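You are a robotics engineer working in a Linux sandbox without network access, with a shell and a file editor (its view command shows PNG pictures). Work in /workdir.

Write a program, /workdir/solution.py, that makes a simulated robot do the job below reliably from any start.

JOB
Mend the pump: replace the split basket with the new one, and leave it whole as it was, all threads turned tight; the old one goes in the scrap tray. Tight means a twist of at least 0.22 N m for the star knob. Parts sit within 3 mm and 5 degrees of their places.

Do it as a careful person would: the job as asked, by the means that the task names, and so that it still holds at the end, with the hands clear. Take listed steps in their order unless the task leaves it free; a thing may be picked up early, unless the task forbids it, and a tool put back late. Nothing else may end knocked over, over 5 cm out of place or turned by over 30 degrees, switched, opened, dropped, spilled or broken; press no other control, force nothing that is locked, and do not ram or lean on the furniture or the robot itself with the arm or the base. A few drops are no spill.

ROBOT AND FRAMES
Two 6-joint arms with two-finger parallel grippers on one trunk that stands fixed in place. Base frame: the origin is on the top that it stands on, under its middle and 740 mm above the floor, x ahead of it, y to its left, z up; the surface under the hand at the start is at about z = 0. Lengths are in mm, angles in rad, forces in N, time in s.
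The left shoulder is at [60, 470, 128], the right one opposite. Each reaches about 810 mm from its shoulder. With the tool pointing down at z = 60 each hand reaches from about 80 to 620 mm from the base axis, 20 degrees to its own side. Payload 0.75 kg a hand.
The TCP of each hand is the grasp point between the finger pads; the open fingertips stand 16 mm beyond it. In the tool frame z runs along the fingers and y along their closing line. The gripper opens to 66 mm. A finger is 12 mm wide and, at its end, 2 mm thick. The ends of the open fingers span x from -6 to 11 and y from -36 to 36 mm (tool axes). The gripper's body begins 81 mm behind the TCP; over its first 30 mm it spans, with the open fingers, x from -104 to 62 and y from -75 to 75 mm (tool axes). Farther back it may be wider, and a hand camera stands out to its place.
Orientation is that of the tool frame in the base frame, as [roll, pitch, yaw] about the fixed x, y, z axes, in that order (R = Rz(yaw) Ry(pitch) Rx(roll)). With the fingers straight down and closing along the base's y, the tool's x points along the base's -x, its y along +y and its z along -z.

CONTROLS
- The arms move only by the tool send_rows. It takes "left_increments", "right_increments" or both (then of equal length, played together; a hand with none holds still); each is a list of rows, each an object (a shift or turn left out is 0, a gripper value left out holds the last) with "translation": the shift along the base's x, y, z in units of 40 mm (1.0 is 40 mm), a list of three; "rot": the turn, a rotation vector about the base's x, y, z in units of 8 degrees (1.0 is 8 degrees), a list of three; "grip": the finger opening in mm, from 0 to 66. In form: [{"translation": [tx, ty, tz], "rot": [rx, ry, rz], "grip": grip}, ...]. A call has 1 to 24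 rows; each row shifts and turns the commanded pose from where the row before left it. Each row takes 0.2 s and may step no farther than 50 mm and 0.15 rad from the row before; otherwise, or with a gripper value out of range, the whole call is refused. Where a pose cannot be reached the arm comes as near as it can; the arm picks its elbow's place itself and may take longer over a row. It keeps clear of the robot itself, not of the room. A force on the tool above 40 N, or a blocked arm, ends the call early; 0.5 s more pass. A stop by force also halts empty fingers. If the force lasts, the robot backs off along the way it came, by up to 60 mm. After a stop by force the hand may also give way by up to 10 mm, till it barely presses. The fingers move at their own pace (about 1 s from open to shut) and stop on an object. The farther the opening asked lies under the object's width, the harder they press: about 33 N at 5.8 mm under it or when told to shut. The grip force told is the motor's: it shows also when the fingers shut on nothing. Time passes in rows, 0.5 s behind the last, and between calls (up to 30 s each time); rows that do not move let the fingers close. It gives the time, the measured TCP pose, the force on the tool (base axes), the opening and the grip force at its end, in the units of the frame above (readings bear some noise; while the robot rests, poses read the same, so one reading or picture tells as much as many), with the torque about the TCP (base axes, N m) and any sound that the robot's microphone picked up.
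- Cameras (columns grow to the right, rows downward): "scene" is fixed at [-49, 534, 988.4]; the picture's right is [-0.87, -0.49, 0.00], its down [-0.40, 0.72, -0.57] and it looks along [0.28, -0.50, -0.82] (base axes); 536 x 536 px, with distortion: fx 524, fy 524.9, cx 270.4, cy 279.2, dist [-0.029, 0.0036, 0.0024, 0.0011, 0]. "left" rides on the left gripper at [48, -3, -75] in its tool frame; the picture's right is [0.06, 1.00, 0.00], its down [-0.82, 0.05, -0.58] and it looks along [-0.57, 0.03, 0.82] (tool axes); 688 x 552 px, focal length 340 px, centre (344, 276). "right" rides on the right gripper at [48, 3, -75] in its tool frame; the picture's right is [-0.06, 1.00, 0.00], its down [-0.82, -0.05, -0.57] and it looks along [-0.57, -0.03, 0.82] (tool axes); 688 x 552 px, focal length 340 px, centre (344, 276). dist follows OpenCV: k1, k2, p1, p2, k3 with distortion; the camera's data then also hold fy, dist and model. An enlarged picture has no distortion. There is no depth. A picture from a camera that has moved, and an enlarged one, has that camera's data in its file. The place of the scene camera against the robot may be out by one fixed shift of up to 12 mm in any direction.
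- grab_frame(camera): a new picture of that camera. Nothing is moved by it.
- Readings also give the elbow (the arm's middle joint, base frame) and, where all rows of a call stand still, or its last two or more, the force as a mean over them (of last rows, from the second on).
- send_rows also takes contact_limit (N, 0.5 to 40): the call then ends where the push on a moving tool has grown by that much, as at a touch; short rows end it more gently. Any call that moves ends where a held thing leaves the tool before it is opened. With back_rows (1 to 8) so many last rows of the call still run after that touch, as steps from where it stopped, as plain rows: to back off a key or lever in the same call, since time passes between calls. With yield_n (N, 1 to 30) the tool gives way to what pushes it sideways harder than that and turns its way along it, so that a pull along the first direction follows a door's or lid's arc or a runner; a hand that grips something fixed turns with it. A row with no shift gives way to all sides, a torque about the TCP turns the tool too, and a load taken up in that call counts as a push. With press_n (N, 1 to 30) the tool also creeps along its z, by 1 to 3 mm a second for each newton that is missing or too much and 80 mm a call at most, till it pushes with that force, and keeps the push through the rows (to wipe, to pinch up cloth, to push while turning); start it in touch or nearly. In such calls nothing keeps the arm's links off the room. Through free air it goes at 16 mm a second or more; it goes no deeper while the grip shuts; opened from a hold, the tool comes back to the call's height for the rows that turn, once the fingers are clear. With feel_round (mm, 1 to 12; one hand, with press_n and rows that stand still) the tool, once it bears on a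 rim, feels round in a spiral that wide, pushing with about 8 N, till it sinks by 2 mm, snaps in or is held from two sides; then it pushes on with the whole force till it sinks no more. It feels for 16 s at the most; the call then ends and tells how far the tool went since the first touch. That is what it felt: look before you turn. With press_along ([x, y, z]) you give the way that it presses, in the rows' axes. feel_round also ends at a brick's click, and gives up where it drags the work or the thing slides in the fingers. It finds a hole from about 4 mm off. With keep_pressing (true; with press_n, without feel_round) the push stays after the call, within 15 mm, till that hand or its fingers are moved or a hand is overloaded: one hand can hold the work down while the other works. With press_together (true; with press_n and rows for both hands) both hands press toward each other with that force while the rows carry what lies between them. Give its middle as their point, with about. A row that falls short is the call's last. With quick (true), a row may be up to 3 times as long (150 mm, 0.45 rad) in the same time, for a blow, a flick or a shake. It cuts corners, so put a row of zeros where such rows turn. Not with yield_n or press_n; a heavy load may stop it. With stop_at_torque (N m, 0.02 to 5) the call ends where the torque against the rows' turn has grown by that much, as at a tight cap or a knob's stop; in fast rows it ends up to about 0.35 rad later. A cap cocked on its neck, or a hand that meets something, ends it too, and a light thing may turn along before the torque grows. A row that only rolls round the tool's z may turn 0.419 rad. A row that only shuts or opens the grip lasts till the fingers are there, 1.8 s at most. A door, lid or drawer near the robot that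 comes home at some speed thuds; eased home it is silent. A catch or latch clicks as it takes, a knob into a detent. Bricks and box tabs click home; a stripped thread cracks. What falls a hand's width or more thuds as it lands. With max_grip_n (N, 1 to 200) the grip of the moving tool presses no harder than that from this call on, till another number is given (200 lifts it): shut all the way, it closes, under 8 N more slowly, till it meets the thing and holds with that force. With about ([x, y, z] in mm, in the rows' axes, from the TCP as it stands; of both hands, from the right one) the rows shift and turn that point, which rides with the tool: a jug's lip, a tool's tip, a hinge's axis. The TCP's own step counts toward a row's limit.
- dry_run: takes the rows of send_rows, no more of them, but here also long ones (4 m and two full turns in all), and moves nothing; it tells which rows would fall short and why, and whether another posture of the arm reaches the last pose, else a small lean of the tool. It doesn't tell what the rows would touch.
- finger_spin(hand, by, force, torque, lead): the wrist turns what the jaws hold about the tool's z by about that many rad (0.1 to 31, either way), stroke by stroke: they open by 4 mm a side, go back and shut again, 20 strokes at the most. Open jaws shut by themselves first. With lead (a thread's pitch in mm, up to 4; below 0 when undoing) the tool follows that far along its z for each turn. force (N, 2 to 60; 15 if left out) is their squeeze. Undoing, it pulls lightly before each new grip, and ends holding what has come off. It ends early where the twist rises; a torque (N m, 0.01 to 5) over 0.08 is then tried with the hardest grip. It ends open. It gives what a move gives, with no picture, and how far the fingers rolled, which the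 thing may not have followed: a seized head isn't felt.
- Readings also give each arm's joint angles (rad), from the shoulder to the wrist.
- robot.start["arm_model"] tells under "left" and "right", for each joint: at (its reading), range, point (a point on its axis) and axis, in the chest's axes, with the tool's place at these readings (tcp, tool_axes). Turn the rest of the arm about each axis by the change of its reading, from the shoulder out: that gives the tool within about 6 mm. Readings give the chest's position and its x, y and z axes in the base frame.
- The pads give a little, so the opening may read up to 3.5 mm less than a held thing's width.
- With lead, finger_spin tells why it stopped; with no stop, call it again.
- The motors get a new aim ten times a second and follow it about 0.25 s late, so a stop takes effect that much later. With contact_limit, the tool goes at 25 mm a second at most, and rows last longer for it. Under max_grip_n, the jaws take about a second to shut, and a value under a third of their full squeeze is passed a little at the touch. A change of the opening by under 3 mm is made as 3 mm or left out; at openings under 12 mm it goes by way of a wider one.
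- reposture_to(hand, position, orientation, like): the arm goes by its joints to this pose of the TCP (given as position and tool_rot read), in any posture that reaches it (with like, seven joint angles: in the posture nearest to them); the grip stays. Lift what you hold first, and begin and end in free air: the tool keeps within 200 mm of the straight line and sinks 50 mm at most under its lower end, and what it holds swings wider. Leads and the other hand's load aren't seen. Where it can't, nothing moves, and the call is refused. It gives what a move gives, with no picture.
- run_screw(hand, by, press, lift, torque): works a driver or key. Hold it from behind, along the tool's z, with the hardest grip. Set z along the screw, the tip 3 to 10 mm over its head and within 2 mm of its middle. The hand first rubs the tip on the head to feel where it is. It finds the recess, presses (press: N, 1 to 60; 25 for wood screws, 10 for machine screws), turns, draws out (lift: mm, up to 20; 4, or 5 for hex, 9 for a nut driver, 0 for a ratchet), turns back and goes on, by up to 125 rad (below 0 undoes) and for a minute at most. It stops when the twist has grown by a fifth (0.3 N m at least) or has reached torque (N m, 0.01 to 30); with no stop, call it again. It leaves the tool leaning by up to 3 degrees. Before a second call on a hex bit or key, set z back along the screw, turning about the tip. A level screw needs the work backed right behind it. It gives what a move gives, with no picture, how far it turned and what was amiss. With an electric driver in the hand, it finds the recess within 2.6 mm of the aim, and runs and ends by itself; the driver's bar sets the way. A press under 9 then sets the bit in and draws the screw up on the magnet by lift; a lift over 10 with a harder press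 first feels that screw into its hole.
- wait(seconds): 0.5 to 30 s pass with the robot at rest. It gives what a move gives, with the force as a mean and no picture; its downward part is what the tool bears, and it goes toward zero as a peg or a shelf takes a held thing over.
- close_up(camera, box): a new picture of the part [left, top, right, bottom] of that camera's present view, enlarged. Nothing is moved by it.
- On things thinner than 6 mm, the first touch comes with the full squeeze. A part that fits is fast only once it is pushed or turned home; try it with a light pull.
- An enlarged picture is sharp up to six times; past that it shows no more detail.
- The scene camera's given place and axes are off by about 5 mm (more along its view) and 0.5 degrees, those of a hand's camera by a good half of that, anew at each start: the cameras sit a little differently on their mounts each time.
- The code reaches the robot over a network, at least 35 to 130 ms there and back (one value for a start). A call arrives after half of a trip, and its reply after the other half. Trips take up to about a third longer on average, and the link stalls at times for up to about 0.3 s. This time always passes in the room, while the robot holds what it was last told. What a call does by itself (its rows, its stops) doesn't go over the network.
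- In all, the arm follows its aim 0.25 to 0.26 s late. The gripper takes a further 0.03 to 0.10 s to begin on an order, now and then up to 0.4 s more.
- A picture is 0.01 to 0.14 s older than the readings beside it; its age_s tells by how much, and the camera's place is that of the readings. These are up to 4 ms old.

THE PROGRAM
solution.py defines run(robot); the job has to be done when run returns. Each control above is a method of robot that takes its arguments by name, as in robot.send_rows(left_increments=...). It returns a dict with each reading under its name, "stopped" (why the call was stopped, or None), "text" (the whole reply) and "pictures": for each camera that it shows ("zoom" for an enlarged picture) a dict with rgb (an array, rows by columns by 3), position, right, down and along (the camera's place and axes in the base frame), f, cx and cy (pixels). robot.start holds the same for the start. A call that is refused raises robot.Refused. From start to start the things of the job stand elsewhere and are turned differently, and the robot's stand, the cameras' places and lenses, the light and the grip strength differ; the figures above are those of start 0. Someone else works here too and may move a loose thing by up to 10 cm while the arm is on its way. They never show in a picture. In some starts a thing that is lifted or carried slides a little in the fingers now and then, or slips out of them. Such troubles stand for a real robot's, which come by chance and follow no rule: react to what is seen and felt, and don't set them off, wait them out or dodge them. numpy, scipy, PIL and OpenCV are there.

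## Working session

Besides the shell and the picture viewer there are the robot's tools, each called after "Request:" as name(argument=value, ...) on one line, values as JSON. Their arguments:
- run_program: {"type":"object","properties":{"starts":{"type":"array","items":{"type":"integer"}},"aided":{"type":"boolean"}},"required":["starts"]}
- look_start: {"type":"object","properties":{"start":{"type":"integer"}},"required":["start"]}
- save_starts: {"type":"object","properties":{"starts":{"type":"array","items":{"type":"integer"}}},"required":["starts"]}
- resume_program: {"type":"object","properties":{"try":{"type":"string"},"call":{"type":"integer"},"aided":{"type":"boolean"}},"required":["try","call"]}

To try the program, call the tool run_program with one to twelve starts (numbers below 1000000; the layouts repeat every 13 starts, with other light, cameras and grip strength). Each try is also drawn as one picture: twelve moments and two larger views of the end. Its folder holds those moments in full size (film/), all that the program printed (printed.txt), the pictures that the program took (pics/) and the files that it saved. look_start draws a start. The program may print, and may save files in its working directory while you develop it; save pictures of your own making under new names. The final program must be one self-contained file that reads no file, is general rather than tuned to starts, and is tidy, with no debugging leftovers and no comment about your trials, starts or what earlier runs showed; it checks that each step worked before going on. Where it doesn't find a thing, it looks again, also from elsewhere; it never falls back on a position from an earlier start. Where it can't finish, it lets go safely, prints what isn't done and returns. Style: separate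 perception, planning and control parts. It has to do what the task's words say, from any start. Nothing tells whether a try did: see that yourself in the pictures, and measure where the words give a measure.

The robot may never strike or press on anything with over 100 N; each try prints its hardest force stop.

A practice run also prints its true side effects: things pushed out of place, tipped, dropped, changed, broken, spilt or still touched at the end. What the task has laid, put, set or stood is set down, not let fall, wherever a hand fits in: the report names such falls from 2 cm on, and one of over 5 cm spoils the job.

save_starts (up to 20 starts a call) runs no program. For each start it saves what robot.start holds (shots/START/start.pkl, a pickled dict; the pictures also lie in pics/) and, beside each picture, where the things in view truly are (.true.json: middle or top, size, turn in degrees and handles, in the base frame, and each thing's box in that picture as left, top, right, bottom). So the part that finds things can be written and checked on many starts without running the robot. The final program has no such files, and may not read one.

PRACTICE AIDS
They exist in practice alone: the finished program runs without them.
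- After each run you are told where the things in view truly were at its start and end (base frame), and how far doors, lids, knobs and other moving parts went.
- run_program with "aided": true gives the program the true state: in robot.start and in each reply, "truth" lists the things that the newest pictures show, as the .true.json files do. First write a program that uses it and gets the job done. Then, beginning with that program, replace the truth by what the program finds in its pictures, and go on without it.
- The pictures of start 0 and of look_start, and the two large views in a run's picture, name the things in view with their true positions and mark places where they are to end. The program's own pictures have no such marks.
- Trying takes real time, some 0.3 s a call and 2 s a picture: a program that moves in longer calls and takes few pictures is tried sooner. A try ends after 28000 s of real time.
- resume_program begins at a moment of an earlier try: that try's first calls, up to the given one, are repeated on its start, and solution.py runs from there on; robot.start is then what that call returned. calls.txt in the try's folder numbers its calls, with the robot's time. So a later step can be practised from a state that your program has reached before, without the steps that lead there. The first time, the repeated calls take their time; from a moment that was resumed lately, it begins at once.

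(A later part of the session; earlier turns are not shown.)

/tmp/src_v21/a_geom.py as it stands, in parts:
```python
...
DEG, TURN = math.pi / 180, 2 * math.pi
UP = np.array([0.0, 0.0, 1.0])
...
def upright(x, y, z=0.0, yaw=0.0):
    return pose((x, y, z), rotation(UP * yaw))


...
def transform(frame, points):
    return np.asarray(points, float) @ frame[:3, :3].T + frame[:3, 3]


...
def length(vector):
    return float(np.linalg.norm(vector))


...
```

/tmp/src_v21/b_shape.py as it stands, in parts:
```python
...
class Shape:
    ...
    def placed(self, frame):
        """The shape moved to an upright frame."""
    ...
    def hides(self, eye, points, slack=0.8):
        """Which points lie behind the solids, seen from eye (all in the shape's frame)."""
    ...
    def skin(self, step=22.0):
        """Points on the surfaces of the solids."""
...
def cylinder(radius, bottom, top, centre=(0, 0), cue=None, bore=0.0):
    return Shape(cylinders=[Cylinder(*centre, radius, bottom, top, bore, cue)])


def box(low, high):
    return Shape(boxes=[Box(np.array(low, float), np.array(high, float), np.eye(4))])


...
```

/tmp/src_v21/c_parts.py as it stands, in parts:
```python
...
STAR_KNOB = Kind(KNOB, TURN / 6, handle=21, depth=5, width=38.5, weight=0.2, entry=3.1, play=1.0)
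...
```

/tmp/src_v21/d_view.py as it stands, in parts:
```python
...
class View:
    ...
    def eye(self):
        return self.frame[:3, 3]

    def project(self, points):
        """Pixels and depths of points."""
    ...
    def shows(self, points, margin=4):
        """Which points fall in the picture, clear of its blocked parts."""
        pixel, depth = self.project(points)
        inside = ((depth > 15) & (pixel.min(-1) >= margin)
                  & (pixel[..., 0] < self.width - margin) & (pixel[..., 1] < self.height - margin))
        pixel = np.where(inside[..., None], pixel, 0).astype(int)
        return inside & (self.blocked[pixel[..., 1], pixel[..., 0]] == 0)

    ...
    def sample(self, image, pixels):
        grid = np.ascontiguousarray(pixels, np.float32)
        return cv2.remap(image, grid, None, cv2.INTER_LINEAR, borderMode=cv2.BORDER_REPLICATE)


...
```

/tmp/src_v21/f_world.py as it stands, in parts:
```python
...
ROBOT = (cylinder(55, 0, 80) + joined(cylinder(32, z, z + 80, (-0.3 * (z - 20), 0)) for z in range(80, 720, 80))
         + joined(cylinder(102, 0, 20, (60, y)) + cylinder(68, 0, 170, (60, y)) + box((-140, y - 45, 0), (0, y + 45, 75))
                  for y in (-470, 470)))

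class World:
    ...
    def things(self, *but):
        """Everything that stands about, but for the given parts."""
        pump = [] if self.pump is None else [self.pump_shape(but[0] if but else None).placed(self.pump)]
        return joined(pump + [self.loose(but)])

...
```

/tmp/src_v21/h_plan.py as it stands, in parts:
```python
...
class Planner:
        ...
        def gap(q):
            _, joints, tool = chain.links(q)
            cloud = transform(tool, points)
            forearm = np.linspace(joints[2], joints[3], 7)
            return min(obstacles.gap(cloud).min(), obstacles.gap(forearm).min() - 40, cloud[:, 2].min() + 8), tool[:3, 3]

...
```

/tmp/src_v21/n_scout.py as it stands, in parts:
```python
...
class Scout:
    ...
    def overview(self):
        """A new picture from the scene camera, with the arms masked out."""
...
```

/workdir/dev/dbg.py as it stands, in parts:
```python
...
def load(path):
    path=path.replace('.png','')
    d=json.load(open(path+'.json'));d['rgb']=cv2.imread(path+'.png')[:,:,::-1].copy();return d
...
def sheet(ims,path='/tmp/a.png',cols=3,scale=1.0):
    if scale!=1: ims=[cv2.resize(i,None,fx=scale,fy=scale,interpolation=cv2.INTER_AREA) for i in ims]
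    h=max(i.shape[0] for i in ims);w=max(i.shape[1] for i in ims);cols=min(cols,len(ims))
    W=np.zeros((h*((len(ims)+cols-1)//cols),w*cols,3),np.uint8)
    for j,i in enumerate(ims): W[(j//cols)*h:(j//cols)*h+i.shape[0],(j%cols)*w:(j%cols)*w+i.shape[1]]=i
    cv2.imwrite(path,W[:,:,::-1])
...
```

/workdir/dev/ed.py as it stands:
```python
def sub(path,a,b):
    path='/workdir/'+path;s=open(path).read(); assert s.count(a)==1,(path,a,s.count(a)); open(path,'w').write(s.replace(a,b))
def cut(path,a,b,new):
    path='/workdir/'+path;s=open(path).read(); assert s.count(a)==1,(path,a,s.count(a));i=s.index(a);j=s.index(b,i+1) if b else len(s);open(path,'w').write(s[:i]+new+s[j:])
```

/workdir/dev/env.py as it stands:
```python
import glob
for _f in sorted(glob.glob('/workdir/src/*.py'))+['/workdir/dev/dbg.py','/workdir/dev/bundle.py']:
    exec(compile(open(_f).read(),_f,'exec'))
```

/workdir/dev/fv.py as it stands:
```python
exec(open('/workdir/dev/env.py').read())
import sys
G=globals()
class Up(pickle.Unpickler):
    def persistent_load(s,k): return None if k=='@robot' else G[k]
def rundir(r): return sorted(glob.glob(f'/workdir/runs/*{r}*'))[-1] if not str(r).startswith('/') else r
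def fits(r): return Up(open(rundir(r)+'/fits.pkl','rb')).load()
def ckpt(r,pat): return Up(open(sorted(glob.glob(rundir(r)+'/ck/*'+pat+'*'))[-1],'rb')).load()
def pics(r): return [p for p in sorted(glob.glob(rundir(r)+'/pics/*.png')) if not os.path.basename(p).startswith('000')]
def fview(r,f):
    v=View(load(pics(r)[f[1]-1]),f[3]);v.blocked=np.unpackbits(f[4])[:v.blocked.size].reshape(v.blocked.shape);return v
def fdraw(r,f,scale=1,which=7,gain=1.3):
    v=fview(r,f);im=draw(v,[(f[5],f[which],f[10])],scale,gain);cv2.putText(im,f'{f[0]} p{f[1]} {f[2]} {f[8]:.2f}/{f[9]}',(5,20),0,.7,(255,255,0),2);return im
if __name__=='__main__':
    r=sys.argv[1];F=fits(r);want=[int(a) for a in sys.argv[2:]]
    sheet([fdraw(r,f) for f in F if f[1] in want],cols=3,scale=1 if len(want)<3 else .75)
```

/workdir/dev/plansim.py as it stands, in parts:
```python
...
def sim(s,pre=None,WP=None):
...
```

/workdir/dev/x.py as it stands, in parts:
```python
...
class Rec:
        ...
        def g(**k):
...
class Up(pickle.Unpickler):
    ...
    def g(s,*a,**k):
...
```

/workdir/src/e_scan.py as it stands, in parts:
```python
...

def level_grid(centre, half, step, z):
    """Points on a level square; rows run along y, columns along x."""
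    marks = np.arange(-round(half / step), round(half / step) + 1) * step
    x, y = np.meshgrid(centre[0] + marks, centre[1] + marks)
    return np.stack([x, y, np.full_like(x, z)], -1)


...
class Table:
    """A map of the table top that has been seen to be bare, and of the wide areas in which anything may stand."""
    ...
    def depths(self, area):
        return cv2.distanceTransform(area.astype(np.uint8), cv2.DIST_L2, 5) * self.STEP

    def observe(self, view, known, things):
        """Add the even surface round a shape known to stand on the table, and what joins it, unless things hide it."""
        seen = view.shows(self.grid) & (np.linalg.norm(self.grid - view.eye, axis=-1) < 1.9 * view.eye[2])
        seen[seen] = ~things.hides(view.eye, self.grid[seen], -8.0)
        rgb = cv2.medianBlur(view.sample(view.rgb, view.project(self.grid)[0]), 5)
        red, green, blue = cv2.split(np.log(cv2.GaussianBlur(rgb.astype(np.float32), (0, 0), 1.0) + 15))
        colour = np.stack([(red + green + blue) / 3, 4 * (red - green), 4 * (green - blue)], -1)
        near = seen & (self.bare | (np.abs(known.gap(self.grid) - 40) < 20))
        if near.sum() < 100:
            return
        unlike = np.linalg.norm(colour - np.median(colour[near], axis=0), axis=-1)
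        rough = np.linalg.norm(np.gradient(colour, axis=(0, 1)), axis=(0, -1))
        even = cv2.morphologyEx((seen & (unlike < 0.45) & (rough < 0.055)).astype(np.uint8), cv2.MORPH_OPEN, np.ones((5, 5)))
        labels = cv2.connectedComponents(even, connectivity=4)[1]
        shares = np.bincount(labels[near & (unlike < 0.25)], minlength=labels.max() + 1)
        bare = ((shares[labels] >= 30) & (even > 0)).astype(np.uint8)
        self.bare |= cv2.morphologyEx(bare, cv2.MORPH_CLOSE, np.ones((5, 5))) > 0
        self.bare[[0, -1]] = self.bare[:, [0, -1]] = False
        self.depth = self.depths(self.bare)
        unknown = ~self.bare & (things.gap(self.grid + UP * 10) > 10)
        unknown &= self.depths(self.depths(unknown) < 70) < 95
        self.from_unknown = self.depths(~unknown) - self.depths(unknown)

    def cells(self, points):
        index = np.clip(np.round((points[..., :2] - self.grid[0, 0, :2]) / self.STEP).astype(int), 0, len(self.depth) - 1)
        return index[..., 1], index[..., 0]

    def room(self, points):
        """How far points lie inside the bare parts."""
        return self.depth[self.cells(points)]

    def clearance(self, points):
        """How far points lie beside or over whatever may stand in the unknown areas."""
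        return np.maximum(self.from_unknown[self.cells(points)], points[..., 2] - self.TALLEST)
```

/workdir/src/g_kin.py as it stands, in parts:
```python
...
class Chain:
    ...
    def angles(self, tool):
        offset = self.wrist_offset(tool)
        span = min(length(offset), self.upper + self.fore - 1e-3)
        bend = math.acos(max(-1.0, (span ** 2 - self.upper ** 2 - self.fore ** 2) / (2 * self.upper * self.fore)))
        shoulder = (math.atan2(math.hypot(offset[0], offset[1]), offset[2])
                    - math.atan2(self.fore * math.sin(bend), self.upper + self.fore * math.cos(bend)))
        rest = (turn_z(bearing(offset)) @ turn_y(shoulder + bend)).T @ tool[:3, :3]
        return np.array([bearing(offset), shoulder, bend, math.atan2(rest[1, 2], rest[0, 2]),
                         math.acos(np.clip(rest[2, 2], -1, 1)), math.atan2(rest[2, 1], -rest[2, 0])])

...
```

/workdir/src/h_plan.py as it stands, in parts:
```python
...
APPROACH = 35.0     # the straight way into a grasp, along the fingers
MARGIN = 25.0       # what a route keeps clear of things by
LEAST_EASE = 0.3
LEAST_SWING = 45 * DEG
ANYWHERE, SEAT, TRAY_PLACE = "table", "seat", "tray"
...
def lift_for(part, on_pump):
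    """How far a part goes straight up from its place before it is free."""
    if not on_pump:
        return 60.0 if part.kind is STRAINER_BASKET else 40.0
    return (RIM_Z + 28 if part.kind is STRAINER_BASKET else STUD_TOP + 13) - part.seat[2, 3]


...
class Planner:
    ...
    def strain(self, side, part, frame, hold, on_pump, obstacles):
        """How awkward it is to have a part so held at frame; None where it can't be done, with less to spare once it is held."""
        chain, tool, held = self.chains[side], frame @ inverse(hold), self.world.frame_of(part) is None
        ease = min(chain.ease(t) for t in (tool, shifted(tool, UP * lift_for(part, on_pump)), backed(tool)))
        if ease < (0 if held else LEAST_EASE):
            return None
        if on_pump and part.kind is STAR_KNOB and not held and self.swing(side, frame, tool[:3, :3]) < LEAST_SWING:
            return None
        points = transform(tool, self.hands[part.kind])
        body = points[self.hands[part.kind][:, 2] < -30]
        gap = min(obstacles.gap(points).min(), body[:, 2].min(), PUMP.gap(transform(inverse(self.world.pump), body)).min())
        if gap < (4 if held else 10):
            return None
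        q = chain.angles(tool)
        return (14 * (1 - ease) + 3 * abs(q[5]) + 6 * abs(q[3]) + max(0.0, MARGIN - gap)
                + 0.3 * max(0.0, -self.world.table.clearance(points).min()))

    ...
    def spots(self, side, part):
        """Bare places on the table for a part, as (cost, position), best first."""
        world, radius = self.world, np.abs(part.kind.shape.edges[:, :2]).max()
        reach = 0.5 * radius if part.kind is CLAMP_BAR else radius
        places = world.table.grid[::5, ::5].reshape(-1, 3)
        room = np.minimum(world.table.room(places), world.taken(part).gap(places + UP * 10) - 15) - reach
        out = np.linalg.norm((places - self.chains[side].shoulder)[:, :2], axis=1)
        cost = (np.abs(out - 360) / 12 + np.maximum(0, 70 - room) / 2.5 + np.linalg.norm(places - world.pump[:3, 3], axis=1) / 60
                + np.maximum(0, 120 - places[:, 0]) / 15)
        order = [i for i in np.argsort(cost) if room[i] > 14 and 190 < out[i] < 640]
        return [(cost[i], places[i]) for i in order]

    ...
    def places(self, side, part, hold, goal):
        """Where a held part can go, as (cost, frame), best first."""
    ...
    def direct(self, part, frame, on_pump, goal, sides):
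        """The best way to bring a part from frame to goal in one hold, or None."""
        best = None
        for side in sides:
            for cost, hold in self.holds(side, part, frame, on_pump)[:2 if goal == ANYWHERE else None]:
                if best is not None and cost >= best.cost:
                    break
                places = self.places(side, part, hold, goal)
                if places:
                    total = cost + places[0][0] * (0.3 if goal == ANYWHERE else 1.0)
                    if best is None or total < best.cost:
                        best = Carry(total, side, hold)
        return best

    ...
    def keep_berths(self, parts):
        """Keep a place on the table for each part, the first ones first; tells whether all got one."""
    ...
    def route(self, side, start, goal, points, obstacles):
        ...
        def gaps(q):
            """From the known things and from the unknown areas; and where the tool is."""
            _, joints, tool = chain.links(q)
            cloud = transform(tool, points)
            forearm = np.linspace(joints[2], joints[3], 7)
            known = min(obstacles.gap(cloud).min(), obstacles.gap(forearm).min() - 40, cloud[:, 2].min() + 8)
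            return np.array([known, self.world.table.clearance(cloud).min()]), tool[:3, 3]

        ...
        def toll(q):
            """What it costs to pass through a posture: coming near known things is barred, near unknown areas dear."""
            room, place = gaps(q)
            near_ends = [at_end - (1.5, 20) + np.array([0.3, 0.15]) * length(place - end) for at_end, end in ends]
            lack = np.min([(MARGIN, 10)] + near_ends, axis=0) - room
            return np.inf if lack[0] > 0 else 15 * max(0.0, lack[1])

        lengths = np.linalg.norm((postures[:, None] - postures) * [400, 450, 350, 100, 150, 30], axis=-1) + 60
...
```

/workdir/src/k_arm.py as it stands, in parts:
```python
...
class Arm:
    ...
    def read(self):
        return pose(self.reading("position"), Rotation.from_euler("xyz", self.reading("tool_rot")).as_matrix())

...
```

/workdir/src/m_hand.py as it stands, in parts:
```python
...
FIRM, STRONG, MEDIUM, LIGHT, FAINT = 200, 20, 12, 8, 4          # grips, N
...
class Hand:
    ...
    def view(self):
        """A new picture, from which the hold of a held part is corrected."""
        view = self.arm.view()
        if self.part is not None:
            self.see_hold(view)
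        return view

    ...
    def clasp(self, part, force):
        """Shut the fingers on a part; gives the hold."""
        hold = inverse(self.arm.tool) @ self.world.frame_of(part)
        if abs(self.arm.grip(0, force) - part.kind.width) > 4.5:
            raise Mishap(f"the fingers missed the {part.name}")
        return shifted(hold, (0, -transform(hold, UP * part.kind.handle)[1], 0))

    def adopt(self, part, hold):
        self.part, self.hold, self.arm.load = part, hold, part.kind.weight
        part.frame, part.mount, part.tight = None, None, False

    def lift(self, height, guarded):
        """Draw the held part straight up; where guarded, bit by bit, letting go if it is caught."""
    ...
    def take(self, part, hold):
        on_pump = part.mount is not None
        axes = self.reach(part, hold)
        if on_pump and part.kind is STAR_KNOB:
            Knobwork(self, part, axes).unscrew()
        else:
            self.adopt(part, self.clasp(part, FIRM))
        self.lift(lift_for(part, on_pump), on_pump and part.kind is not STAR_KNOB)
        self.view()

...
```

```bash
cd /workdir; cat > /tmp/t4.py <<'E'
exec(open('/workdir/dev/fv.py').read().split("if __name__")[0])
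import sys
for s in (32,33,27):
    r='025_start%d'%s
    L=pickle.load(open(rundir(r)+'/log.pkl','rb'));last=None
    for n,name,k,rep in L:
        tr=rep.get('truth');tr=tr['things'] if isinstance(tr,dict) else tr or []
        d={t['name']:t for t in tr if 'centre' in t}
        if name=='grab_frame' and n>(270 if s==27 else 320):
            x=[(d[a]['centre'],d[a]['yaw'],d[a]['tilt']) if a in d else None for a in ('new basket','pool pump','strainer lid')]
            if x[0] is not None and x!=last: print(s,n,k['camera'],x);last=x
E
python /tmp/t4.py; awk '$1>=425 && $1<=446' runs/025_start32/notes.txt | cut -c1-170
```

```text
32 322 right [([280.0, -416.0, 64.0], -84.0, 0), ([272.0, -103.0, 117.0], -84.0, 0), ([137.0, 118.0, 26.0], -97.0, 0)]
32 330 right [([281.0, -415.0, 125.0], -84.0, 1), ([272.0, -103.0, 117.0], -84.0, 0), ([137.0, 118.0, 26.0], -97.0, 0)]
32 333 scene [([261.0, -31.0, 252.0], 96.0, 1), ([272.0, -103.0, 117.0], -84.0, 0), ([137.0, 118.0, 26.0], -97.0, 0)]
32 337 right [([261.0, -32.0, 133.0], 96.0, 1), ([272.0, -103.0, 117.0], -84.0, 0), ([137.0, 118.0, 26.0], -97.0, 0)]
32 352 right [([264.0, -30.0, 117.0], 96.0, 0), ([272.0, -103.0, 117.0], -84.0, 0), ([137.0, 118.0, 26.0], -97.0, 0)]
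32 366 right [([264.0, -30.0, 117.0], 96.0, 0), ([272.0, -103.0, 117.0], -84.0, 0), ([136.0, 116.0, 58.0], -97.0, 1)]
32 368 scene [([264.0, -30.0, 117.0], 96.0, 0), ([272.0, -103.0, 117.0], -84.0, 0), ([266.0, -30.0, 270.0], -84.0, 1)]
32 371 right [([264.0, -30.0, 117.0], 96.0, 0), ([272.0, -103.0, 117.0], -84.0, 0), ([265.0, -32.0, 193.0], -84.0, 0)]
32 381 right [([264.0, -30.0, 117.0], 96.0, 0), ([272.0, -103.0, 117.0], -84.0, 0), ([264.0, -30.0, 184.0], -84.0, 0)]
32 458 right [([264.0, -32.0, 117.0], 92.0, 0), ([272.0, -103.0, 117.0], -84.0, 0), ([265.0, -30.0, 184.0], -84.0, 0)]
32 503 right [([264.0, -32.0, 117.0], 92.0, 0), ([272.0, -103.0, 117.0], -84.0, 0), ([264.0, -30.0, 184.0], -84.0, 0)]
32 520 right [([264.0, -32.0, 117.0], 92.0, 0), ([272.0, -104.0, 117.0], -84.0, 0), ([265.0, -30.0, 184.0], -84.0, 0)]
32 534 right [([264.0, -32.0, 117.0], 92.0, 0), ([272.0, -103.0, 117.0], -84.0, 0), ([265.0, -30.0, 184.0], -84.0, 0)]
32 548 right [([264.0, -32.0, 117.0], 92.0, 0), ([272.0, -104.0, 117.0], -84.0, 0), ([265.0, -30.0, 184.0], -84.0, 0)]
32 582 right [([264.0, -32.0, 117.0], 92.0, 0), ([272.0, -104.0, 117.0], -84.0, 0), ([264.0, -31.0, 184.0], -84.0, 0)]
32 590 right [([264.0, -32.0, 117.0], 92.0, 0), ([271.0, -104.0, 117.0], -84.0, 0), ([264.0, -30.0, 184.0], -84.0, 0)]
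32 598 right [([263.0, -32.0, 117.0], 92.0, 0), ([271.0, -104.0, 117.0], -84.0, 0), ([264.0, -31.0, 184.0], -84.0, 0)]
32 605 right [([263.0, -32.0, 117.0], 92.0, 0), ([271.0, -104.0, 117.0], -84.0, 0), ([263.0, -31.0, 184.0], -84.0, 0)]
33 328 right [([223.0, -66.0, 117.0], -39.0, 0), ([278.0, -112.0, 117.0], -39.0, 0), ([62.0, -201.0, 26.0], -17.0, 0)]
33 340 right [([223.0, -66.0, 117.0], -39.0, 0), ([278.0, -112.0, 117.0], -39.0, 0), ([62.0, -200.0, 65.0], -17.0, 0)]
33 342 scene [([223.0, -66.0, 117.0], -39.0, 0), ([278.0, -112.0, 117.0], -39.0, 0), ([223.0, -67.0, 272.0], -39.0, 0)]
33 345 right [([223.0, -66.0, 117.0], -39.0, 0), ([278.0, -112.0, 117.0], -39.0, 0), ([222.0, -66.0, 191.0], -39.0, 1)]
33 357 right [([223.0, -66.0, 117.0], -39.0, 0), ([278.0, -112.0, 117.0], -39.0, 0), ([221.0, -66.0, 184.0], -39.0, 0)]
33 490 right [([222.0, -66.0, 117.0], -39.0, 0), ([278.0, -112.0, 117.0], -39.0, 0), ([221.0, -66.0, 184.0], -39.0, 0)]
33 567 right [([222.0, -67.0, 117.0], -39.0, 0), ([278.0, -113.0, 117.0], -39.0, 0), ([221.0, -67.0, 184.0], -39.0, 0)]
33 574 right [([221.0, -67.0, 117.0], -39.0, 0), ([278.0, -113.0, 117.0], -39.0, 0), ([220.0, -67.0, 184.0], -39.0, 0)]
33 584 right [([221.0, -68.0, 117.0], -44.0, 0), ([277.0, -113.0, 117.0], -39.0, 0), ([220.0, -67.0, 184.0], -39.0, 0)]
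27 273 right [([367.0, -331.0, 64.0], -114.0, 0), ([179.0, 27.0, 117.0], -92.0, 0), ([366.0, 259.0, 26.0], -85.0, 0)]
27 279 right [([366.0, -332.0, 117.0], -114.0, 1), ([179.0, 27.0, 117.0], -92.0, 0), ([366.0, 259.0, 26.0], -85.0, 0)]
27 281 scene [([22.0, -137.0, 122.0], -120.0, 1), ([179.0, 27.0, 117.0], -92.0, 0), ([366.0, 259.0, 26.0], -85.0, 0)]
27 294 right [([21.0, -136.0, 64.0], -121.0, 0), ([179.0, 27.0, 117.0], -92.0, 0), ([366.0, 259.0, 26.0], -85.0, 0)]
27 310 left [([23.0, -136.0, 125.0], -121.0, 0), ([179.0, 27.0, 117.0], -92.0, 0), ([366.0, 259.0, 26.0], -85.0, 0)]
27 312 scene [([182.0, 100.0, 255.0], -93.0, 1), ([179.0, 27.0, 117.0], -92.0, 0), ([366.0, 259.0, 26.0], -85.0, 0)]
27 315 left [([183.0, 101.0, 134.0], -93.0, 1), ([179.0, 27.0, 117.0], -92.0, 0), ([366.0, 259.0, 26.0], -85.0, 0)]
27 328 left [([182.0, 99.0, 117.0], -92.0, 0), ([179.0, 27.0, 117.0], -92.0, 0), ([366.0, 259.0, 26.0], -85.0, 0)]
27 342 left [([182.0, 99.0, 117.0], -92.0, 0), ([179.0, 27.0, 117.0], -92.0, 0), ([364.0, 260.0, 65.0], -85.0, 0)]
27 344 scene [([182.0, 99.0, 117.0], -92.0, 0), ([179.0, 27.0, 117.0], -92.0, 0), ([181.0, 101.0, 272.0], -93.0, 0)]
27 347 left [([182.0, 99.0, 117.0], -92.0, 0), ([179.0, 27.0, 117.0], -92.0, 0), ([182.0, 100.0, 193.0], -93.0, 0)]
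27 357 left [([182.0, 99.0, 117.0], -92.0, 0), ([179.0, 27.0, 117.0], -92.0, 0), ([183.0, 101.0, 184.0], -93.0, 0)]
27 436 left [([182.0, 99.0, 117.0], -92.0, 0), ([180.0, 27.0, 117.0], -93.0, 0), ([183.0, 101.0, 184.0], -93.0, 0)]
27 443 left [([183.0, 99.0, 117.0], -93.0, 0), ([180.0, 27.0, 117.0], -93.0, 0), ([184.0, 101.0, 184.0], -93.0, 0)]
27 450 left [([182.0, 99.0, 117.0], -92.0, 0), ([180.0, 27.0, 117.0], -93.0, 0), ([183.0, 101.0, 184.0], -93.0, 0)]
27 518 left [([182.0, 99.0, 117.0], -92.0, 0), ([180.0, 27.0, 117.0], -92.0, 0), ([183.0, 101.0, 184.0], -93.0, 0)]
27 540 left [([182.0, 99.0, 117.0], -92.0, 0), ([180.0, 27.0, 117.0], -93.0, 0), ([183.0, 101.0, 184.0], -93.0, 0)]
 425      match right (1.5, 0.5) 0.85/253 [ 0.3  0.9 -0.1  0.2 -0.   0.2] pic 98
 425     ->  [267.9 -30.2   0.  -85.5   0. ] err [-2.8  3.7 -0.9  1.   0.7  1.3]
 425    pump [267.9 -30.2   0.  -85.5   0. ] true [([264.0, -30.0, 184.0], -84.0, 0)] [([272.0, -103.0, 117.0], -84.0, 0)]
 425    # find star knob
 426     swept right 1 p [  95.4 -148.1  323.6] [-0.5 -0.1  4.6  0.6 -0.2  0.2] F [0.0, -1.7, -2.8] tw 0.02 w 42.6 0.0
 427      match right (12.0, 5.0) 0.89/90 [ 3.9  1.8  0.3  0.1 -0.   0.3] pic 99
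 427     ->  [105.2 -96.2   0.   60.8   0. ] err [-5.4  5.2 -1.6  0.7  1.6  1. ]
 427    star knob believed [105.2 -96.2  13.4  60.8   0. ] true [([460.0, -81.0, 15.0], -21.0, 0), ([101.0, -101.0, 15.0], 62.0, 0)]
 427    plan right tilt 20 cost 57 None
 427    # take right
 427     # reach right
 429       swept right 2 p [ 102.4 -107.2   59.6] [-1.2  2.6  1.  -0.6  0.   0.2] F [0.0, -0.1, -1.6] tw -0.00 w 55.5 0.0
 430        match right (4.0, 2.0) 0.88/88 [-3.2 -0.7  0.5  0.   0.1 -0.5] pic 100
 430       ->  [102.4 -96.6   0.   60.4   0. ] err [-0.2  3.4 -1.8  0.5  0.7 -1.1]
 430      star knob believed [102.4 -96.6  13.4  60.4   0. ] true [([460.0, -81.0, 15.0], -21.0, 0), ([101.0, -101.0, 15.0], 62.0, 0)]
 432      settled p [ 101.5 -110.2   58.9] [ 0.8  0.   0.3 -0.4 -0.2  0.3] F [0.7, -2.9, -0.9] tw -0.01 w 55.5 0.0
 435      settled p [101.8 -97.9  23.9] [-0.4  0.5 -1.8 -0.4 -0.1  0.2] F [0.3, 0.9, -1.5] tw -0.02 w 55.5 0.1
 436     clasp p [102.2 -97.6  24.2]  F [-0.1, -0.2, -0.5] tw 0.00 w 38.2 28.7
 437     lifted p [103.4 -94.2  67.6]  F [0.8, 0.6, -0.7] tw 0.01 w 38.2 28.2
 438      fit part 0.87/60 [ 0.1 -0.3  0.1  0.5 -0.   0.2] pic 101
 438     held star knob [103.6 -93.2  57.3  60.4   1. ] true [([460.0, -81.0, 15.0], -21.0, 0), ([102.0, -97.0, 58.0], 62.0, 1)] hold [ 7.1 -0.  22.8]
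 439     swept right 3 p [352.4 -22.8 271.9] [1.3 1.3 1.4 0.1 0.1 0.1] F [-2.1, -3.5, -2.6] tw 0.02 w 38.2 28.0
 440    # fit_on right
 441      fit part 0.88/59 [-0.1 -0.1  0.1 -0.2  0.  -0.3] pic 103
 441     held star knob [352.9 -22.3 261.5  33.9   0.1] true [([460.0, -81.0, 15.0], -21.0, 0), ([349.0, -22.0, 263.0], 36.0, 0)] hold [ 7.2 -0.1 22.7]
 441      match right (1.5, 0.5) 0.87/79 [-1.2  1.3  0.   0.2 -0.  -0.2] pic 103
 441     ->  [267.  -29.8   0.  -85.7   0. ] err [ 0.5  1.  -1.3  1.1  0.6  0.9]
 441     settled p [352.6 -22.9 271.8] [ 2.3  1.1  0.  -0.1  0.   0. ] F [-2.1, -3.5, -2.6] tw 0.02 w 38.2 28.0
 443      fit part 0.87/60 [-0.  -0.   0.1  0.1 -0.   0. ] pic 104
 443     held star knob [352.6 -23.2 248.2  34.    0.4] true [([460.0, -81.0, 15.0], -21.0, 0), ([349.0, -22.0, 249.0], 36.0, 1)] hold [ 7.2 -0.1 22.5]
 443      match right (1.5, 0.5) 0.97/64 [ 0.2  0.2  0.   0.1 -0.  -0. ] pic 104
 443     ->  [267.1 -29.9   0.  -85.7   0. ] err [ 0.6  1.  -1.3  1.1  0.6  0.8]
 445     settled p [350.4 -24.5 261.9] [ 0.  -0.4  1.7  0.3  0.2 -0.1] F [0.1, -1.0, -1.1] tw 0.01 w 38.2 27.3
```

```bash
cd /workdir; awk '$1>=394 && $1<=408' runs/021_start15/notes.txt | cut -c1-220; cat > /tmp/t5.py <<'E'
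exec(open('/workdir/dev/fv.py').read().split("if __name__")[0])
L=pickle.load(open(rundir('021_start15')+'/log.pkl','rb'))
for n,name,k,rep in L:
    if 397<=n<=404:
        s='right' if 'right_increments' in k else 'left'
        print(n,name,len(k.get(s+'_increments',[])),rep.get('t'),rep.get(s+'_position'),rep.get(s+'_gripper_width'),rep.get(s+'_finger_force'),rep.get('stopped'),[l for l in rep['text'].split('\n') if 'sound' in l or 'heard' in l])
        if n==401: print([np.round(np.array(r.get('translation',[0,0,0]))*40) for r in k[s+'_increments']])
E
python /tmp/t5.py; cat runs/021_start15/printed.txt | tail; cat shots/0/pics/000_scene.true.json | python -c "
import json,sys
T=json.load(sys.stdin);T=T if isinstance(T,list) else T['things']
for t in T: print(t)"
```

```text
 394       swept right 1 p [ 271.2 -378.4  156.4] [-0.6 -1.6  3.  -0.5 -0.6  0.2] F [0.0, -0.1, -0.3] tw 0.01 w 25.1 0.1
 395        match right (4.0, 2.0) 0.88/128 [-0.1 -0.   0.   0.3  0.   0.3] pic 81
 395       ->  [ 271.9 -366.1    0.    89.     0. ] err [ 7.4 -5.5 -2.8 -3.2 -1.1  1.1]
 395      new basket believed [ 271.9 -366.1   63.    89.     0. ] true [([263.0, -365.0, 64.0], 88.0, 0)]
 395      settled p [ 271.2 -378.3  156.4] [-0.6 -0.9  2.9 -0.6 -0.6 -0.1] F [0.0, -0.1, -0.3] tw 0.01 w 25.1 0.1
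 397      settled p [ 271.7 -366.3  119.7] [-0.2 -0.8 -0.9 -0.2  0.2  0.1] F [-0.2, 0.2, -1.4] tw 0.01 w 25.1 0.1
 398     clasp p [ 271.8 -366.2  119.9]  F [-0.3, -0.1, -0.8] tw -0.01 w 8.0 31.9
 399     lifted p [ 273.  -367.5  181.8]  F [-0.6, -0.7, -0.8] tw -0.03 w 8.0 32.4
 400      fit part 0.85/82 [-0.2  1.8 -0.5  0.9  0.1 -0.1] pic 82
 400     held new basket [ 273.3 -366.4  124.7   89.     1. ] true [([265.0, -366.0, 125.0], 88.0, 0)] hold [ 38.7  -0.2 113.7]
 401          REPLY send_rows ['stopped in row 6 (right hand): the held thing left the tool; the commanded pose is now the measured one']
 401       !! Mishap send stopped in row 6 (right hand): the held thing left the tool; the commanded pose is now the measured one
 401   # EMPTY HAND
 406     WATCH new basket [ 263. -365.   64.] -> [ 217. -367.   46.] 113.0 82
 407   # TRACK new basket
 407    # find new basket
 408     swept right 1 p [ 280.9 -328.5  313.1] [-0.4  0.6  1.8  0.2 -0.4 -0.2] F [0.1, 0.8, 1.0] tw -0.01 w 25.1 0.0
397 send_rows 5 742.3 [264.7, -361.5, 122.6] 25.1 0.1 None []
398 send_rows 1 743.5 [264.8, -361.4, 122.8] 8.0 31.9 None []
399 send_rows 11 746.4 [265.2, -362.2, 184.7] 8.0 32.4 None []
400 grab_frame 0 None None None None None []
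401 send_rows 19 749.5 [323.8, -286.6, 277.4] 0.0 25.3 stopped in row 6 (right hand): the held thing left the tool; the commanded pose is now the measured one []
[array([13.,  8., 14.]), array([11., 11., 16.]), array([12., 15., 19.]), array([12., 19., 22.]), array([10., 24., 24.]), array([ 6., 27., 24.]), array([ 2., 27., 22.]), array([-2., 25., 19.]), array([-5., 21., 15.]), array([-6., 17., 12.]), array([-7., 15., 10.]), array([14., 12., -8.]), array([ 16.,  16., -13.]), array([ 19.,  18., -17.]), array([ 16.,  14., -16.]), array([ 11.,   9., -12.]), array([0., 0., 0.]), array([0., 0., 0.]), array([-4., -3.,  6.])]
402 send_rows 1 750.3 [323.8, -286.6, 277.4] 0.0 25.2 None []
403 reposture_to 0 751.1 [303.0, 472.1, 345.5] 25.8 0.1 None []
404 send_rows 4 752.6 [323.9, -286.5, 277.7] 0.0 24.5 None []
FAILED the new basket is nowhere to be seen
real 914 steps left 5
{'name': 'pool pump', 'centre': [240.0, -79.0, 117.0], 'size': [324.0, 192.0, 233.0], 'yaw': -102.0, 'tilt': 0, 'foot_top_z': [0.0, 233.0], 'box': [233, 200, 355, 329]}
{'name': 'new basket', 'centre': [305.0, -381.0, 64.0], 'size': [102.0, 102.0, 127.0], 'yaw': -6.0, 'tilt': 0, 'foot_top_z': [0.0, 127.0], 'box': [308, 144, 350, 196]}
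{'name': 'strainer lid', 'centre': [255.0, -8.0, 184.0], 'size': [132.0, 132.0, 51.0], 'yaw': -102.0, 'tilt': 0, 'foot_top_z': [158.0, 209.0], 'box': [239, 229, 303, 285]}
{'name': 'clamp bar', 'centre': [255.0, -8.0, 216.0], 'size': [200.0, 26.0, 14.0], 'yaw': -12.0, 'tilt': 0, 'foot_top_z': [209.0, 223.0], 'box': [230, 215, 319, 276]}
{'name': 'star knob', 'centre': [173.0, 10.0, 237.0], 'size': [40.0, 40.0, 29.0], 'yaw': -102.0, 'tilt': 0, 'foot_top_z': [223.0, 252.0], 'box': [298, 245, 320, 267]}
{'name': 'star knob', 'centre': [337.0, -25.0, 237.0], 'size': [40.0, 40.0, 29.0], 'yaw': -102.0, 'tilt': 0, 'foot_top_z': [223.0, 252.0], 'box': [229, 200, 250, 221]}
{'name': 'split basket', 'centre': [255.0, -8.0, 117.0], 'size': [102.0, 102.0, 127.0], 'yaw': -102.0, 'tilt': 0, 'foot_top_z': [53.0, 180.0], 'box': [249, 243, 293, 275]}
{'name': 'scrap tray', 'top': [300.0, 235.0, 4.0], 'size': [154.0, 154.0], 'yaw': -90.0}
{'name': 'garden sliding door', 'centre': [467.0, 813.0, 394.0], 'handles': [[-195.0, 871.0, 290.0]], 'moves': 'slides', 'axis': [1.0, 0.0, 0.0], 'now': 1250.0, 'shut_open': [0.0, 1250.0]}
{'name': 'scrap tray', 'centre': [300.0, 235.0, 18.0], 'size': [160.0, 160.0, 35.0], 'yaw': -90.0, 'tilt': 0, 'foot_top_z': [0.0, 35.0], 'box': [138, 328, 247, 432]}
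{'name': 'leaflet', 'centre': [529.0, 191.0, 133.0], 'size': [420.0, 193.0, 265.0], 'yaw': -92.0, 'tilt': 0, 'foot_top_z': [0.0, 265.0], 'box': [-12, 160, 210, 403]}
```

```bash
cd /workdir; cp -r src bak/src_025; cat > /tmp/e1.py <<'E'
exec(open('/workdir/dev/ed.py').read())
sub('src/g_kin.py','span = min(length(offset), self.upper + self.fore - 1e-3)','span = min(length(offset), self.upper + self.fore - 1.2)')
sub('src/m_hand.py','''            self.adopt(part, self.clasp(part, FIRM))
        self.lift(lift_for(part, on_pump), on_pump and part.kind is not STAR_KNOB)
''','''            self.adopt(part, self.clasp(part, FIRM))
            self.lift(lift_for(part, on_pump), on_pump)
''')
# routes: soft tolls
sub('src/h_plan.py','''            """What it costs to pass through a posture: coming near known things is barred, near unknown areas dear."""
            room, place = gaps(q)
            near_ends = [at_end - (1.5, 20) + np.array([0.3, 0.15]) * length(place - end) for at_end, end in ends]
            lack = np.min([(MARGIN, 10)] + near_ends, axis=0) - room
            return np.inf if lack[0] > 0 else 15 * max(0.0, lack[1])
''','''            """What it costs to pass through a posture that comes near things."""
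            room, place = gaps(q)
            near_ends = [at_end - (1.5, 20) + np.array([0.3, 0.15]) * length(place - end) for at_end, end in ends]
            due = np.min([(MARGIN, 10)] + near_ends, axis=0)
            return np.inf if room[0] < min(due[0], LEAST_GAP) else np.maximum(due - room, 0) @ (300, 15)
''')
sub('src/h_plan.py','''MARGIN = 25.0       # what a route keeps clear of things by
''','''MARGIN = 25.0       # what the hand keeps clear of things by, where it can
LEAST_GAP = 10.0
''')
sub('src/h_plan.py','if gap < (4 if held else 10):','if gap < (4 if held else LEAST_GAP):')
sub('src/h_plan.py','''                + np.maximum(0, 120 - places[:, 0]) / 15)''','''                + np.maximum(0, 120 - places[:, 0]) / 8 + np.maximum(0, 130 - ROBOT.gap(places + UP * 150)) / 4)''')
sub('src/h_plan.py','(0.3 if goal == ANYWHERE else 1.0)','(0.5 if goal == ANYWHERE else 1.0)')
# table
cut('src/e_scan.py','    def observe(self, view, known, things):','    def cells(self','''    def observe(self, view, known, things):
        """Add the even surface round and between the known things on the table, unless things hide it."""
        seen = view.shows(self.grid) & (np.linalg.norm(self.grid - view.eye, axis=-1) < 1.9 * view.eye[2])
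        seen[seen] = ~things.hides(view.eye, self.grid[seen], -8.0)
        rgb = cv2.medianBlur(view.sample(view.rgb, view.project(self.grid)[0]), 5)
        red, green, blue = cv2.split(np.log(cv2.GaussianBlur(rgb.astype(np.float32), (0, 0), 1.0) + 15))
        colour = np.stack([(red + green + blue) / 3, 4 * (red - green), 4 * (green - blue)], -1)
        even = seen & (np.linalg.norm(np.gradient(colour, axis=(0, 1)), axis=(0, -1)) < 0.055)
        feet = np.vstack([known.skin()[:, :2], SHOULDERS])
        between = ((self.grid[..., :2] > feet.min(0)) & (self.grid[..., :2] < feet.max(0))).all(-1)
        bare = self.patches(even & between, between, 600)
        near = seen & (self.bare | (np.abs(known.gap(self.grid) - 40) < 20))
        if near.sum() >= 100:
            unlike = np.linalg.norm(colour - np.median(colour[near], axis=0), axis=-1)
            bare |= self.patches(even & (unlike < 0.45), near & (unlike < 0.25), 30)
        self.bare |= cv2.morphologyEx(bare.astype(np.uint8), cv2.MORPH_CLOSE, np.ones((5, 5))) > 0
        self.bare[[0, -1]] = self.bare[:, [0, -1]] = False
        self.depth = self.depths(self.bare)
        unknown = ~self.bare & (things.gap(self.grid + UP * 10) > 10)
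        unknown &= self.depths(self.depths(unknown) < 70) < 95
        self.from_unknown = self.depths(~unknown) - self.depths(unknown)

    @staticmethod
    def patches(area, seeds, least):
        """The connected parts of an area that hold at least so many of the seeds."""
        labels = cv2.connectedComponents(cv2.morphologyEx(area.astype(np.uint8), cv2.MORPH_OPEN, np.ones((5, 5))), connectivity=4)[1]
        return (labels > 0) & (np.bincount(labels[seeds], minlength=labels.max() + 1)[labels] >= least)

    def rule_out(self, point):
        """Take a place that has turned out to be of no use off the map."""
        self.bare &= np.linalg.norm((self.grid - point)[..., :2], axis=-1) > 45
        self.depth = self.depths(self.bare)

''')
sub('src/e_scan.py','''def level_grid(''','''SHOULDERS = ((60, 470), (60, -470))


def level_grid(''')
sub('src/f_world.py','''cylinder(102, 0, 20, (60, y)) + cylinder(68, 0, 170, (60, y)) + box((-140, y - 45, 0), (0, y + 45, 75))
                  for y in (-470, 470)))''','''cylinder(102, 0, 20, (x, y)) + cylinder(68, 0, 170, (x, y)) + box((-140, y - 45, 0), (0, y + 45, 75))
                  for x, y in SHOULDERS))''')
E
python /tmp/e1.py; sed -n 1,12p src/e_scan.py; cat dev/plansim.py
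```

```text
# =============================================================================
# Perception: searching a wide area, and the free parts of the table
# =============================================================================


SHOULDERS = ((60, 470), (60, -470))


def level_grid(centre, half, step, z):
    """Points on a level square; rows run along y, columns along x."""
exec(open('/workdir/dev/env.py').read())
import time,sys
def setup(s):
    st=pickle.load(open(f'/workdir/shots/{s}/start.pkl','rb'));W=World();W.pump=truth(s,'strainer lid');W.new.frame=truth(s,'new basket');W.tray.frame=truth(s,'scrap tray')
    v=View(st['pictures']['scene']);f=search_shape(v,W.pump_shape(),W.pump,spread(15,15,.1,.01,.01,.01),radius=21);v.frame=W.pump@inverse(f.frame)@v.frame
    W.table.observe(v,W.things(),W.things()+ROBOT);return W,Planner(W,{k:Chain(st,k) for k in('left','right')})
def sim(s,pre=None,WP=None):
    W,P=WP or setup(s);out=[];t0=time.time()
    if pre: pre(W)
    L=[t for t in truth(s) if t['name']=='leaflet'];leaf=Shape()
    for t in L: leaf=joined(box((-210,-96+z*.72,z),(210,97,z+20)) for z in range(0,260,20)).placed(upright(*t['centre'][:2],0,t['yaw']*DEG))
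    worst=1e3;out.append(str(P.keep_berths([W.lid,W.bar]+W.knobs)))
    for part,goal in [(k,ANYWHERE) for k in W.knobs+[W.bar,W.lid]]+[(W.old,TRAY_PLACE)]+[(k,SEAT) for k in [W.new,W.lid,W.bar]+W.knobs]:
        for leg in range(3):
            c=P.carry(part,goal)
            if c is None: out.append(part.name+' NONE');return out
            src=W.frame_of(part);on=part.mount is not None
            dst=c.relay if c.relay is not None else P.places(c.side,part,c.hold,goal)[0][1];to=goal==SEAT and c.relay is None
            part.mount=part.frame=None
            a,b=shifted(src@inverse(c.hold),UP*lift_for(part,on)),shifted(dst@inverse(c.hold),UP*lift_for(part,to))
            pts=np.vstack([P.hands[part.kind],transform(c.hold,part.kind.shape.skin())])
            r=P.route(c.side,a,b,pts,W.things()+ROBOT);ch=P.chains[c.side]
            if r:
                Q=[ch.angles(x) for x in [src@inverse(c.hold),a]+r+[dst@inverse(c.hold)]]
                worst=min([worst]+[leaf.gap(transform(ch.tool(q),pts)).min() for u,w in zip(Q,Q[1:]) for q in np.linspace(u,w,8)])
            if to: part.mount=inverse(W.pump)@dst
            else: part.frame=dst
            out.append(f"{part.name.split()[-1][:3]}:{c.side[0]}{math.degrees(math.acos(min(1,-c.hold[2,2]))):.0f}c{c.cost:.0f}"+(f"@{dst[0,3]:.0f},{dst[1,3]:.0f}" if not to and goal!=TRAY_PLACE else '')+('R' if c.relay is not None else '')+f"/{len(r) if r else 'X'}")
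            if c.relay is None:break
    return out+[f'leaf{worst:.0f}',f'{time.time()-t0:.0f}s']
if __name__=='__main__':
    for s in map(int,sys.argv[1:]): print(s,' '.join(sim(s)),flush=True)
```

```bash
cd /workdir; cat > dev/remap.py <<'E'
exec(open('/workdir/dev/plansim.py').read().split("if __name__")[0])
exec(open('/workdir/dev/fv.py').read().split("if __name__")[0].split('\n',1)[1])
class Replay:
    def __init__(s): s.pic=None
    def grab_frame(s,camera): return {'pictures':{camera:s.pic}}
def first(r): return Up(open(sorted(glob.glob(rundir(r)+'/ck/*star_knob_table*'))[0],'rb')).load()
def remap(r):
    n0,job=first(r);W=job.world;W.table=Table();R=Replay();job.scout.robot=R
    L=pickle.load(open(rundir(r)+'/log.pkl','rb'));P=pics(r);k=0
    begin=max(int(l.split()[0]) for l in open(rundir(r)+'/notes.txt') if 'scrap tray believed' in l and int(l.split()[0])<=n0)
    for n,name,a,rep in L:
        if n>n0:break
        if name!='grab_frame':
            for h in job.hands.values(): h.arm.reply=rep;h.arm.robot=R
            continue
        R.pic=load(P[k]);k+=1
        if n<=begin: continue
        v=job.scout.overview() if a['camera']=='scene' else job.hands[a['camera']].view()
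        W.table.observe(v,W.things(),W.things()+ROBOT)
    return job,L
def picture(job,L,r):
    W=job.world;T=W.table;g=T.grid
    im=np.zeros(g.shape[:2]+(3,),np.uint8);im[T.from_unknown<0]=(120,40,40);im[T.bare]=(120,120,120)
    im[(W.things()+ROBOT).gap(g+UP*10)<10]=(0,0,200)
    for p in W.parts:
        if p.berth is not None: im[p.kind.shape.placed(p.berth).gap(g+UP*10)<0]=(60,200,60)
    for _,_,_,rep in L:
        tr=rep.get('truth');tr=tr['things'] if isinstance(tr,dict) else tr or []
        t=[t for t in tr if t['name']=='leaflet']
        if t:
            Q=transform(upright(*t[0]['centre'][:2],0,t[0]['yaw']*DEG),[(-210,-96,0),(210,-96,0),(210,96,0),(-210,96,0)])
            cv2.polylines(im,[((Q[:,:2]-g[0,0,:2])/4).astype(np.int32)],True,(255,255,0));break
    im=cv2.resize(im[::-1],None,fx=1.35,fy=1.35,interpolation=cv2.INTER_NEAREST);cv2.putText(im,r,(5,20),0,.6,(255,255,255),1);return im
if __name__=='__main__':
    ims=[]
    for r in sys.argv[1:]:
        job,L=remap(r);job.planner.keep_berths([job.world.lid,job.world.bar]+job.world.knobs);ims.append(picture(job,L,r))
        print(r,' '.join(sim(int(r.split('start')[1])%13,None,(job.world,job.planner))),flush=True)
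    sheet(ims,cols=4)
E
python -c "
import pickle,glob,numpy as np
for f in sorted(glob.glob('shots/*/start.pkl')):
    s=pickle.load(open(f,'rb'));print(np.round(np.array(s['arm_model']['left']['point'][1])+s['chest position']),end=' ')
"; time python dev/remap.py 025_start{26,27,28,29,30,31,32,33,34,35,36,38}
```

```text
[ 60. 470. 128.] [ 60. 470. 128.] [ 60. 470. 128.] [ 60. 470. 128.] [ 60. 470. 128.] [ 60. 470. 128.] [ 60. 470. 128.] [ 60. 470. 128.] [ 60. 470. 128.] [ 60. 470. 128.] [ 60. 470. 128.] [ 60. 470. 128.] [ 60. 470. 128.] [ 60. 470. 128.] [ 60. 470. 128.] [ 60. 470. 128.] [ 60. 470. 128.] [ 60. 470. 128.] [ 60. 470. 128.] [ 60. 470. 128.] [ 60. 470. 128.] 025_start26 True kno:r20c43@420,-220/2 kno:l2c12@420,500/3 bar:l20c28@120,120/4 lid:r20c18@520,-460/2 bas:l28c25/2 bas:r20c25/2 lid:r20c18/2 bar:l16c31/4 kno:r20c45/2 kno:l4c12/2 leaf36 24s
025_start27 True kno:l0c0@440,360/2 kno:l0c3@480,180/3 bar:l0c10@420,440/2 lid:l0c2@360,260/3 bas:l24c20/3 bas:r0c78@20,-140R/2 bas:l24c48/2 lid:l0c2/3 bar:l0c16/2 kno:l0c0/2 kno:l0c3/3 leaf1000 16s
025_start28 True kno:r6c20@180,40/2 kno:r20c44@20,-180/2 bar:r24c33@600,-140/3 lid:r16c21@360,-480/4 split basket NONE
025_start29 True kno:r2c17@400,-480/3 kno:r0c4@320,-480/2 bar:l24c37@400,380/2 lid:r8c8@360,-360/2 bas:l28c23/2 bas:r8c29/3 lid:r8c8/2 bar:l24c42/2 kno:r4c21/3 kno:r0c7/2 leaf69 18s
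025_start30 True kno:r8c24@400,-540/2 kno:r0c0@60,-160/2 bar:r0c3@500,-180/3 lid:r4c6@560,-480/2 bas:l28c26/2 bas:r8c19/3 lid:r4c6/2 bar:r0c3/3 kno:r8c23/2 kno:r0c0/2 leaf79 12s
025_start31 True kno:r6c21@400,-20/2 kno:r0c0@580,-440/2 bar:r0c4@440,-160/3 lid:r8c8@420,-520/3 bas:l24c18/2 bas:r12c19/2 lid:r8c8/2 bar:r0c4/3 kno:r8c21/2 kno:r0c0/2 leaf1000 12s
025_start32 True kno:r18c41@460,-60/3 kno:r0c3@100,-120/2 bar:r8c23@400,-340/4 lid:r16c14@140,120/2 bas:l28c26/2 bas:r20c25/3 lid:r16c14/2 bar:r4c19/3 kno:r20c46/3 kno:r0c5/2 leaf1000 25s
025_start33 True kno:l14c33@160,120/2 kno:r0c5@460,-560/2 bar:r0c2@620,-460/2 lid:r0c0@80,-220/3 bas:l32c41/2 bas:r0c15/3 lid:r0c0/3 bar:r0c4/2 kno:l16c37/2 kno:r0c0/2 leaf1000 15s
025_start34 True kno:l22c49@100,120/2 kno:r6c19@520,-500/3 bar:r24c33@500,-180/3 lid:r24c26@400,-380/2 bas:l24c20/2 bas:r24c33/3 lid:r24c30/2 bar:r24c35/3 kno:l24c58/2 kno:r8c20/3 leaf75 33s
025_start35 True kno:l0c0@20,160/4 kno:l0c3@220,260/4 bar:l0c4@420,60/3 lid:l0c2@420,500/2 bas:l0c3/2 bas:r32c50/3 lid:l0c2/3 bar:l0c4/3 kno:l0c0/5 kno:l0c7/4 leaf1000 22s
025_start36 True kno:r2c14@460,-140/2 kno:r0c2@380,-20/3 bar:r0c3@400,-360/3 lid:r0c0@540,-480/2 bas:l32c34/2 bas:r0c9/3 lid:r0c0/2 bar:r0c4/3 kno:r4c14/2 kno:r0c3/4 leaf97 18s
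025_start38 True kno:l0c4@280,440/2 kno:l0c3@280,580/2 bar:l0c5@420,120/3 lid:l0c1@400,520/2 bas:l0c3/3 bas:r12c82@40,-160R/3 bas:l32c52/2 lid:l0c1/3 bar:l0c6/2 kno:l0c9/2 kno:l0c5/2 leaf1000 18s
real	5m15.016s
user	5m16.956s
sys	0m0.360s
```

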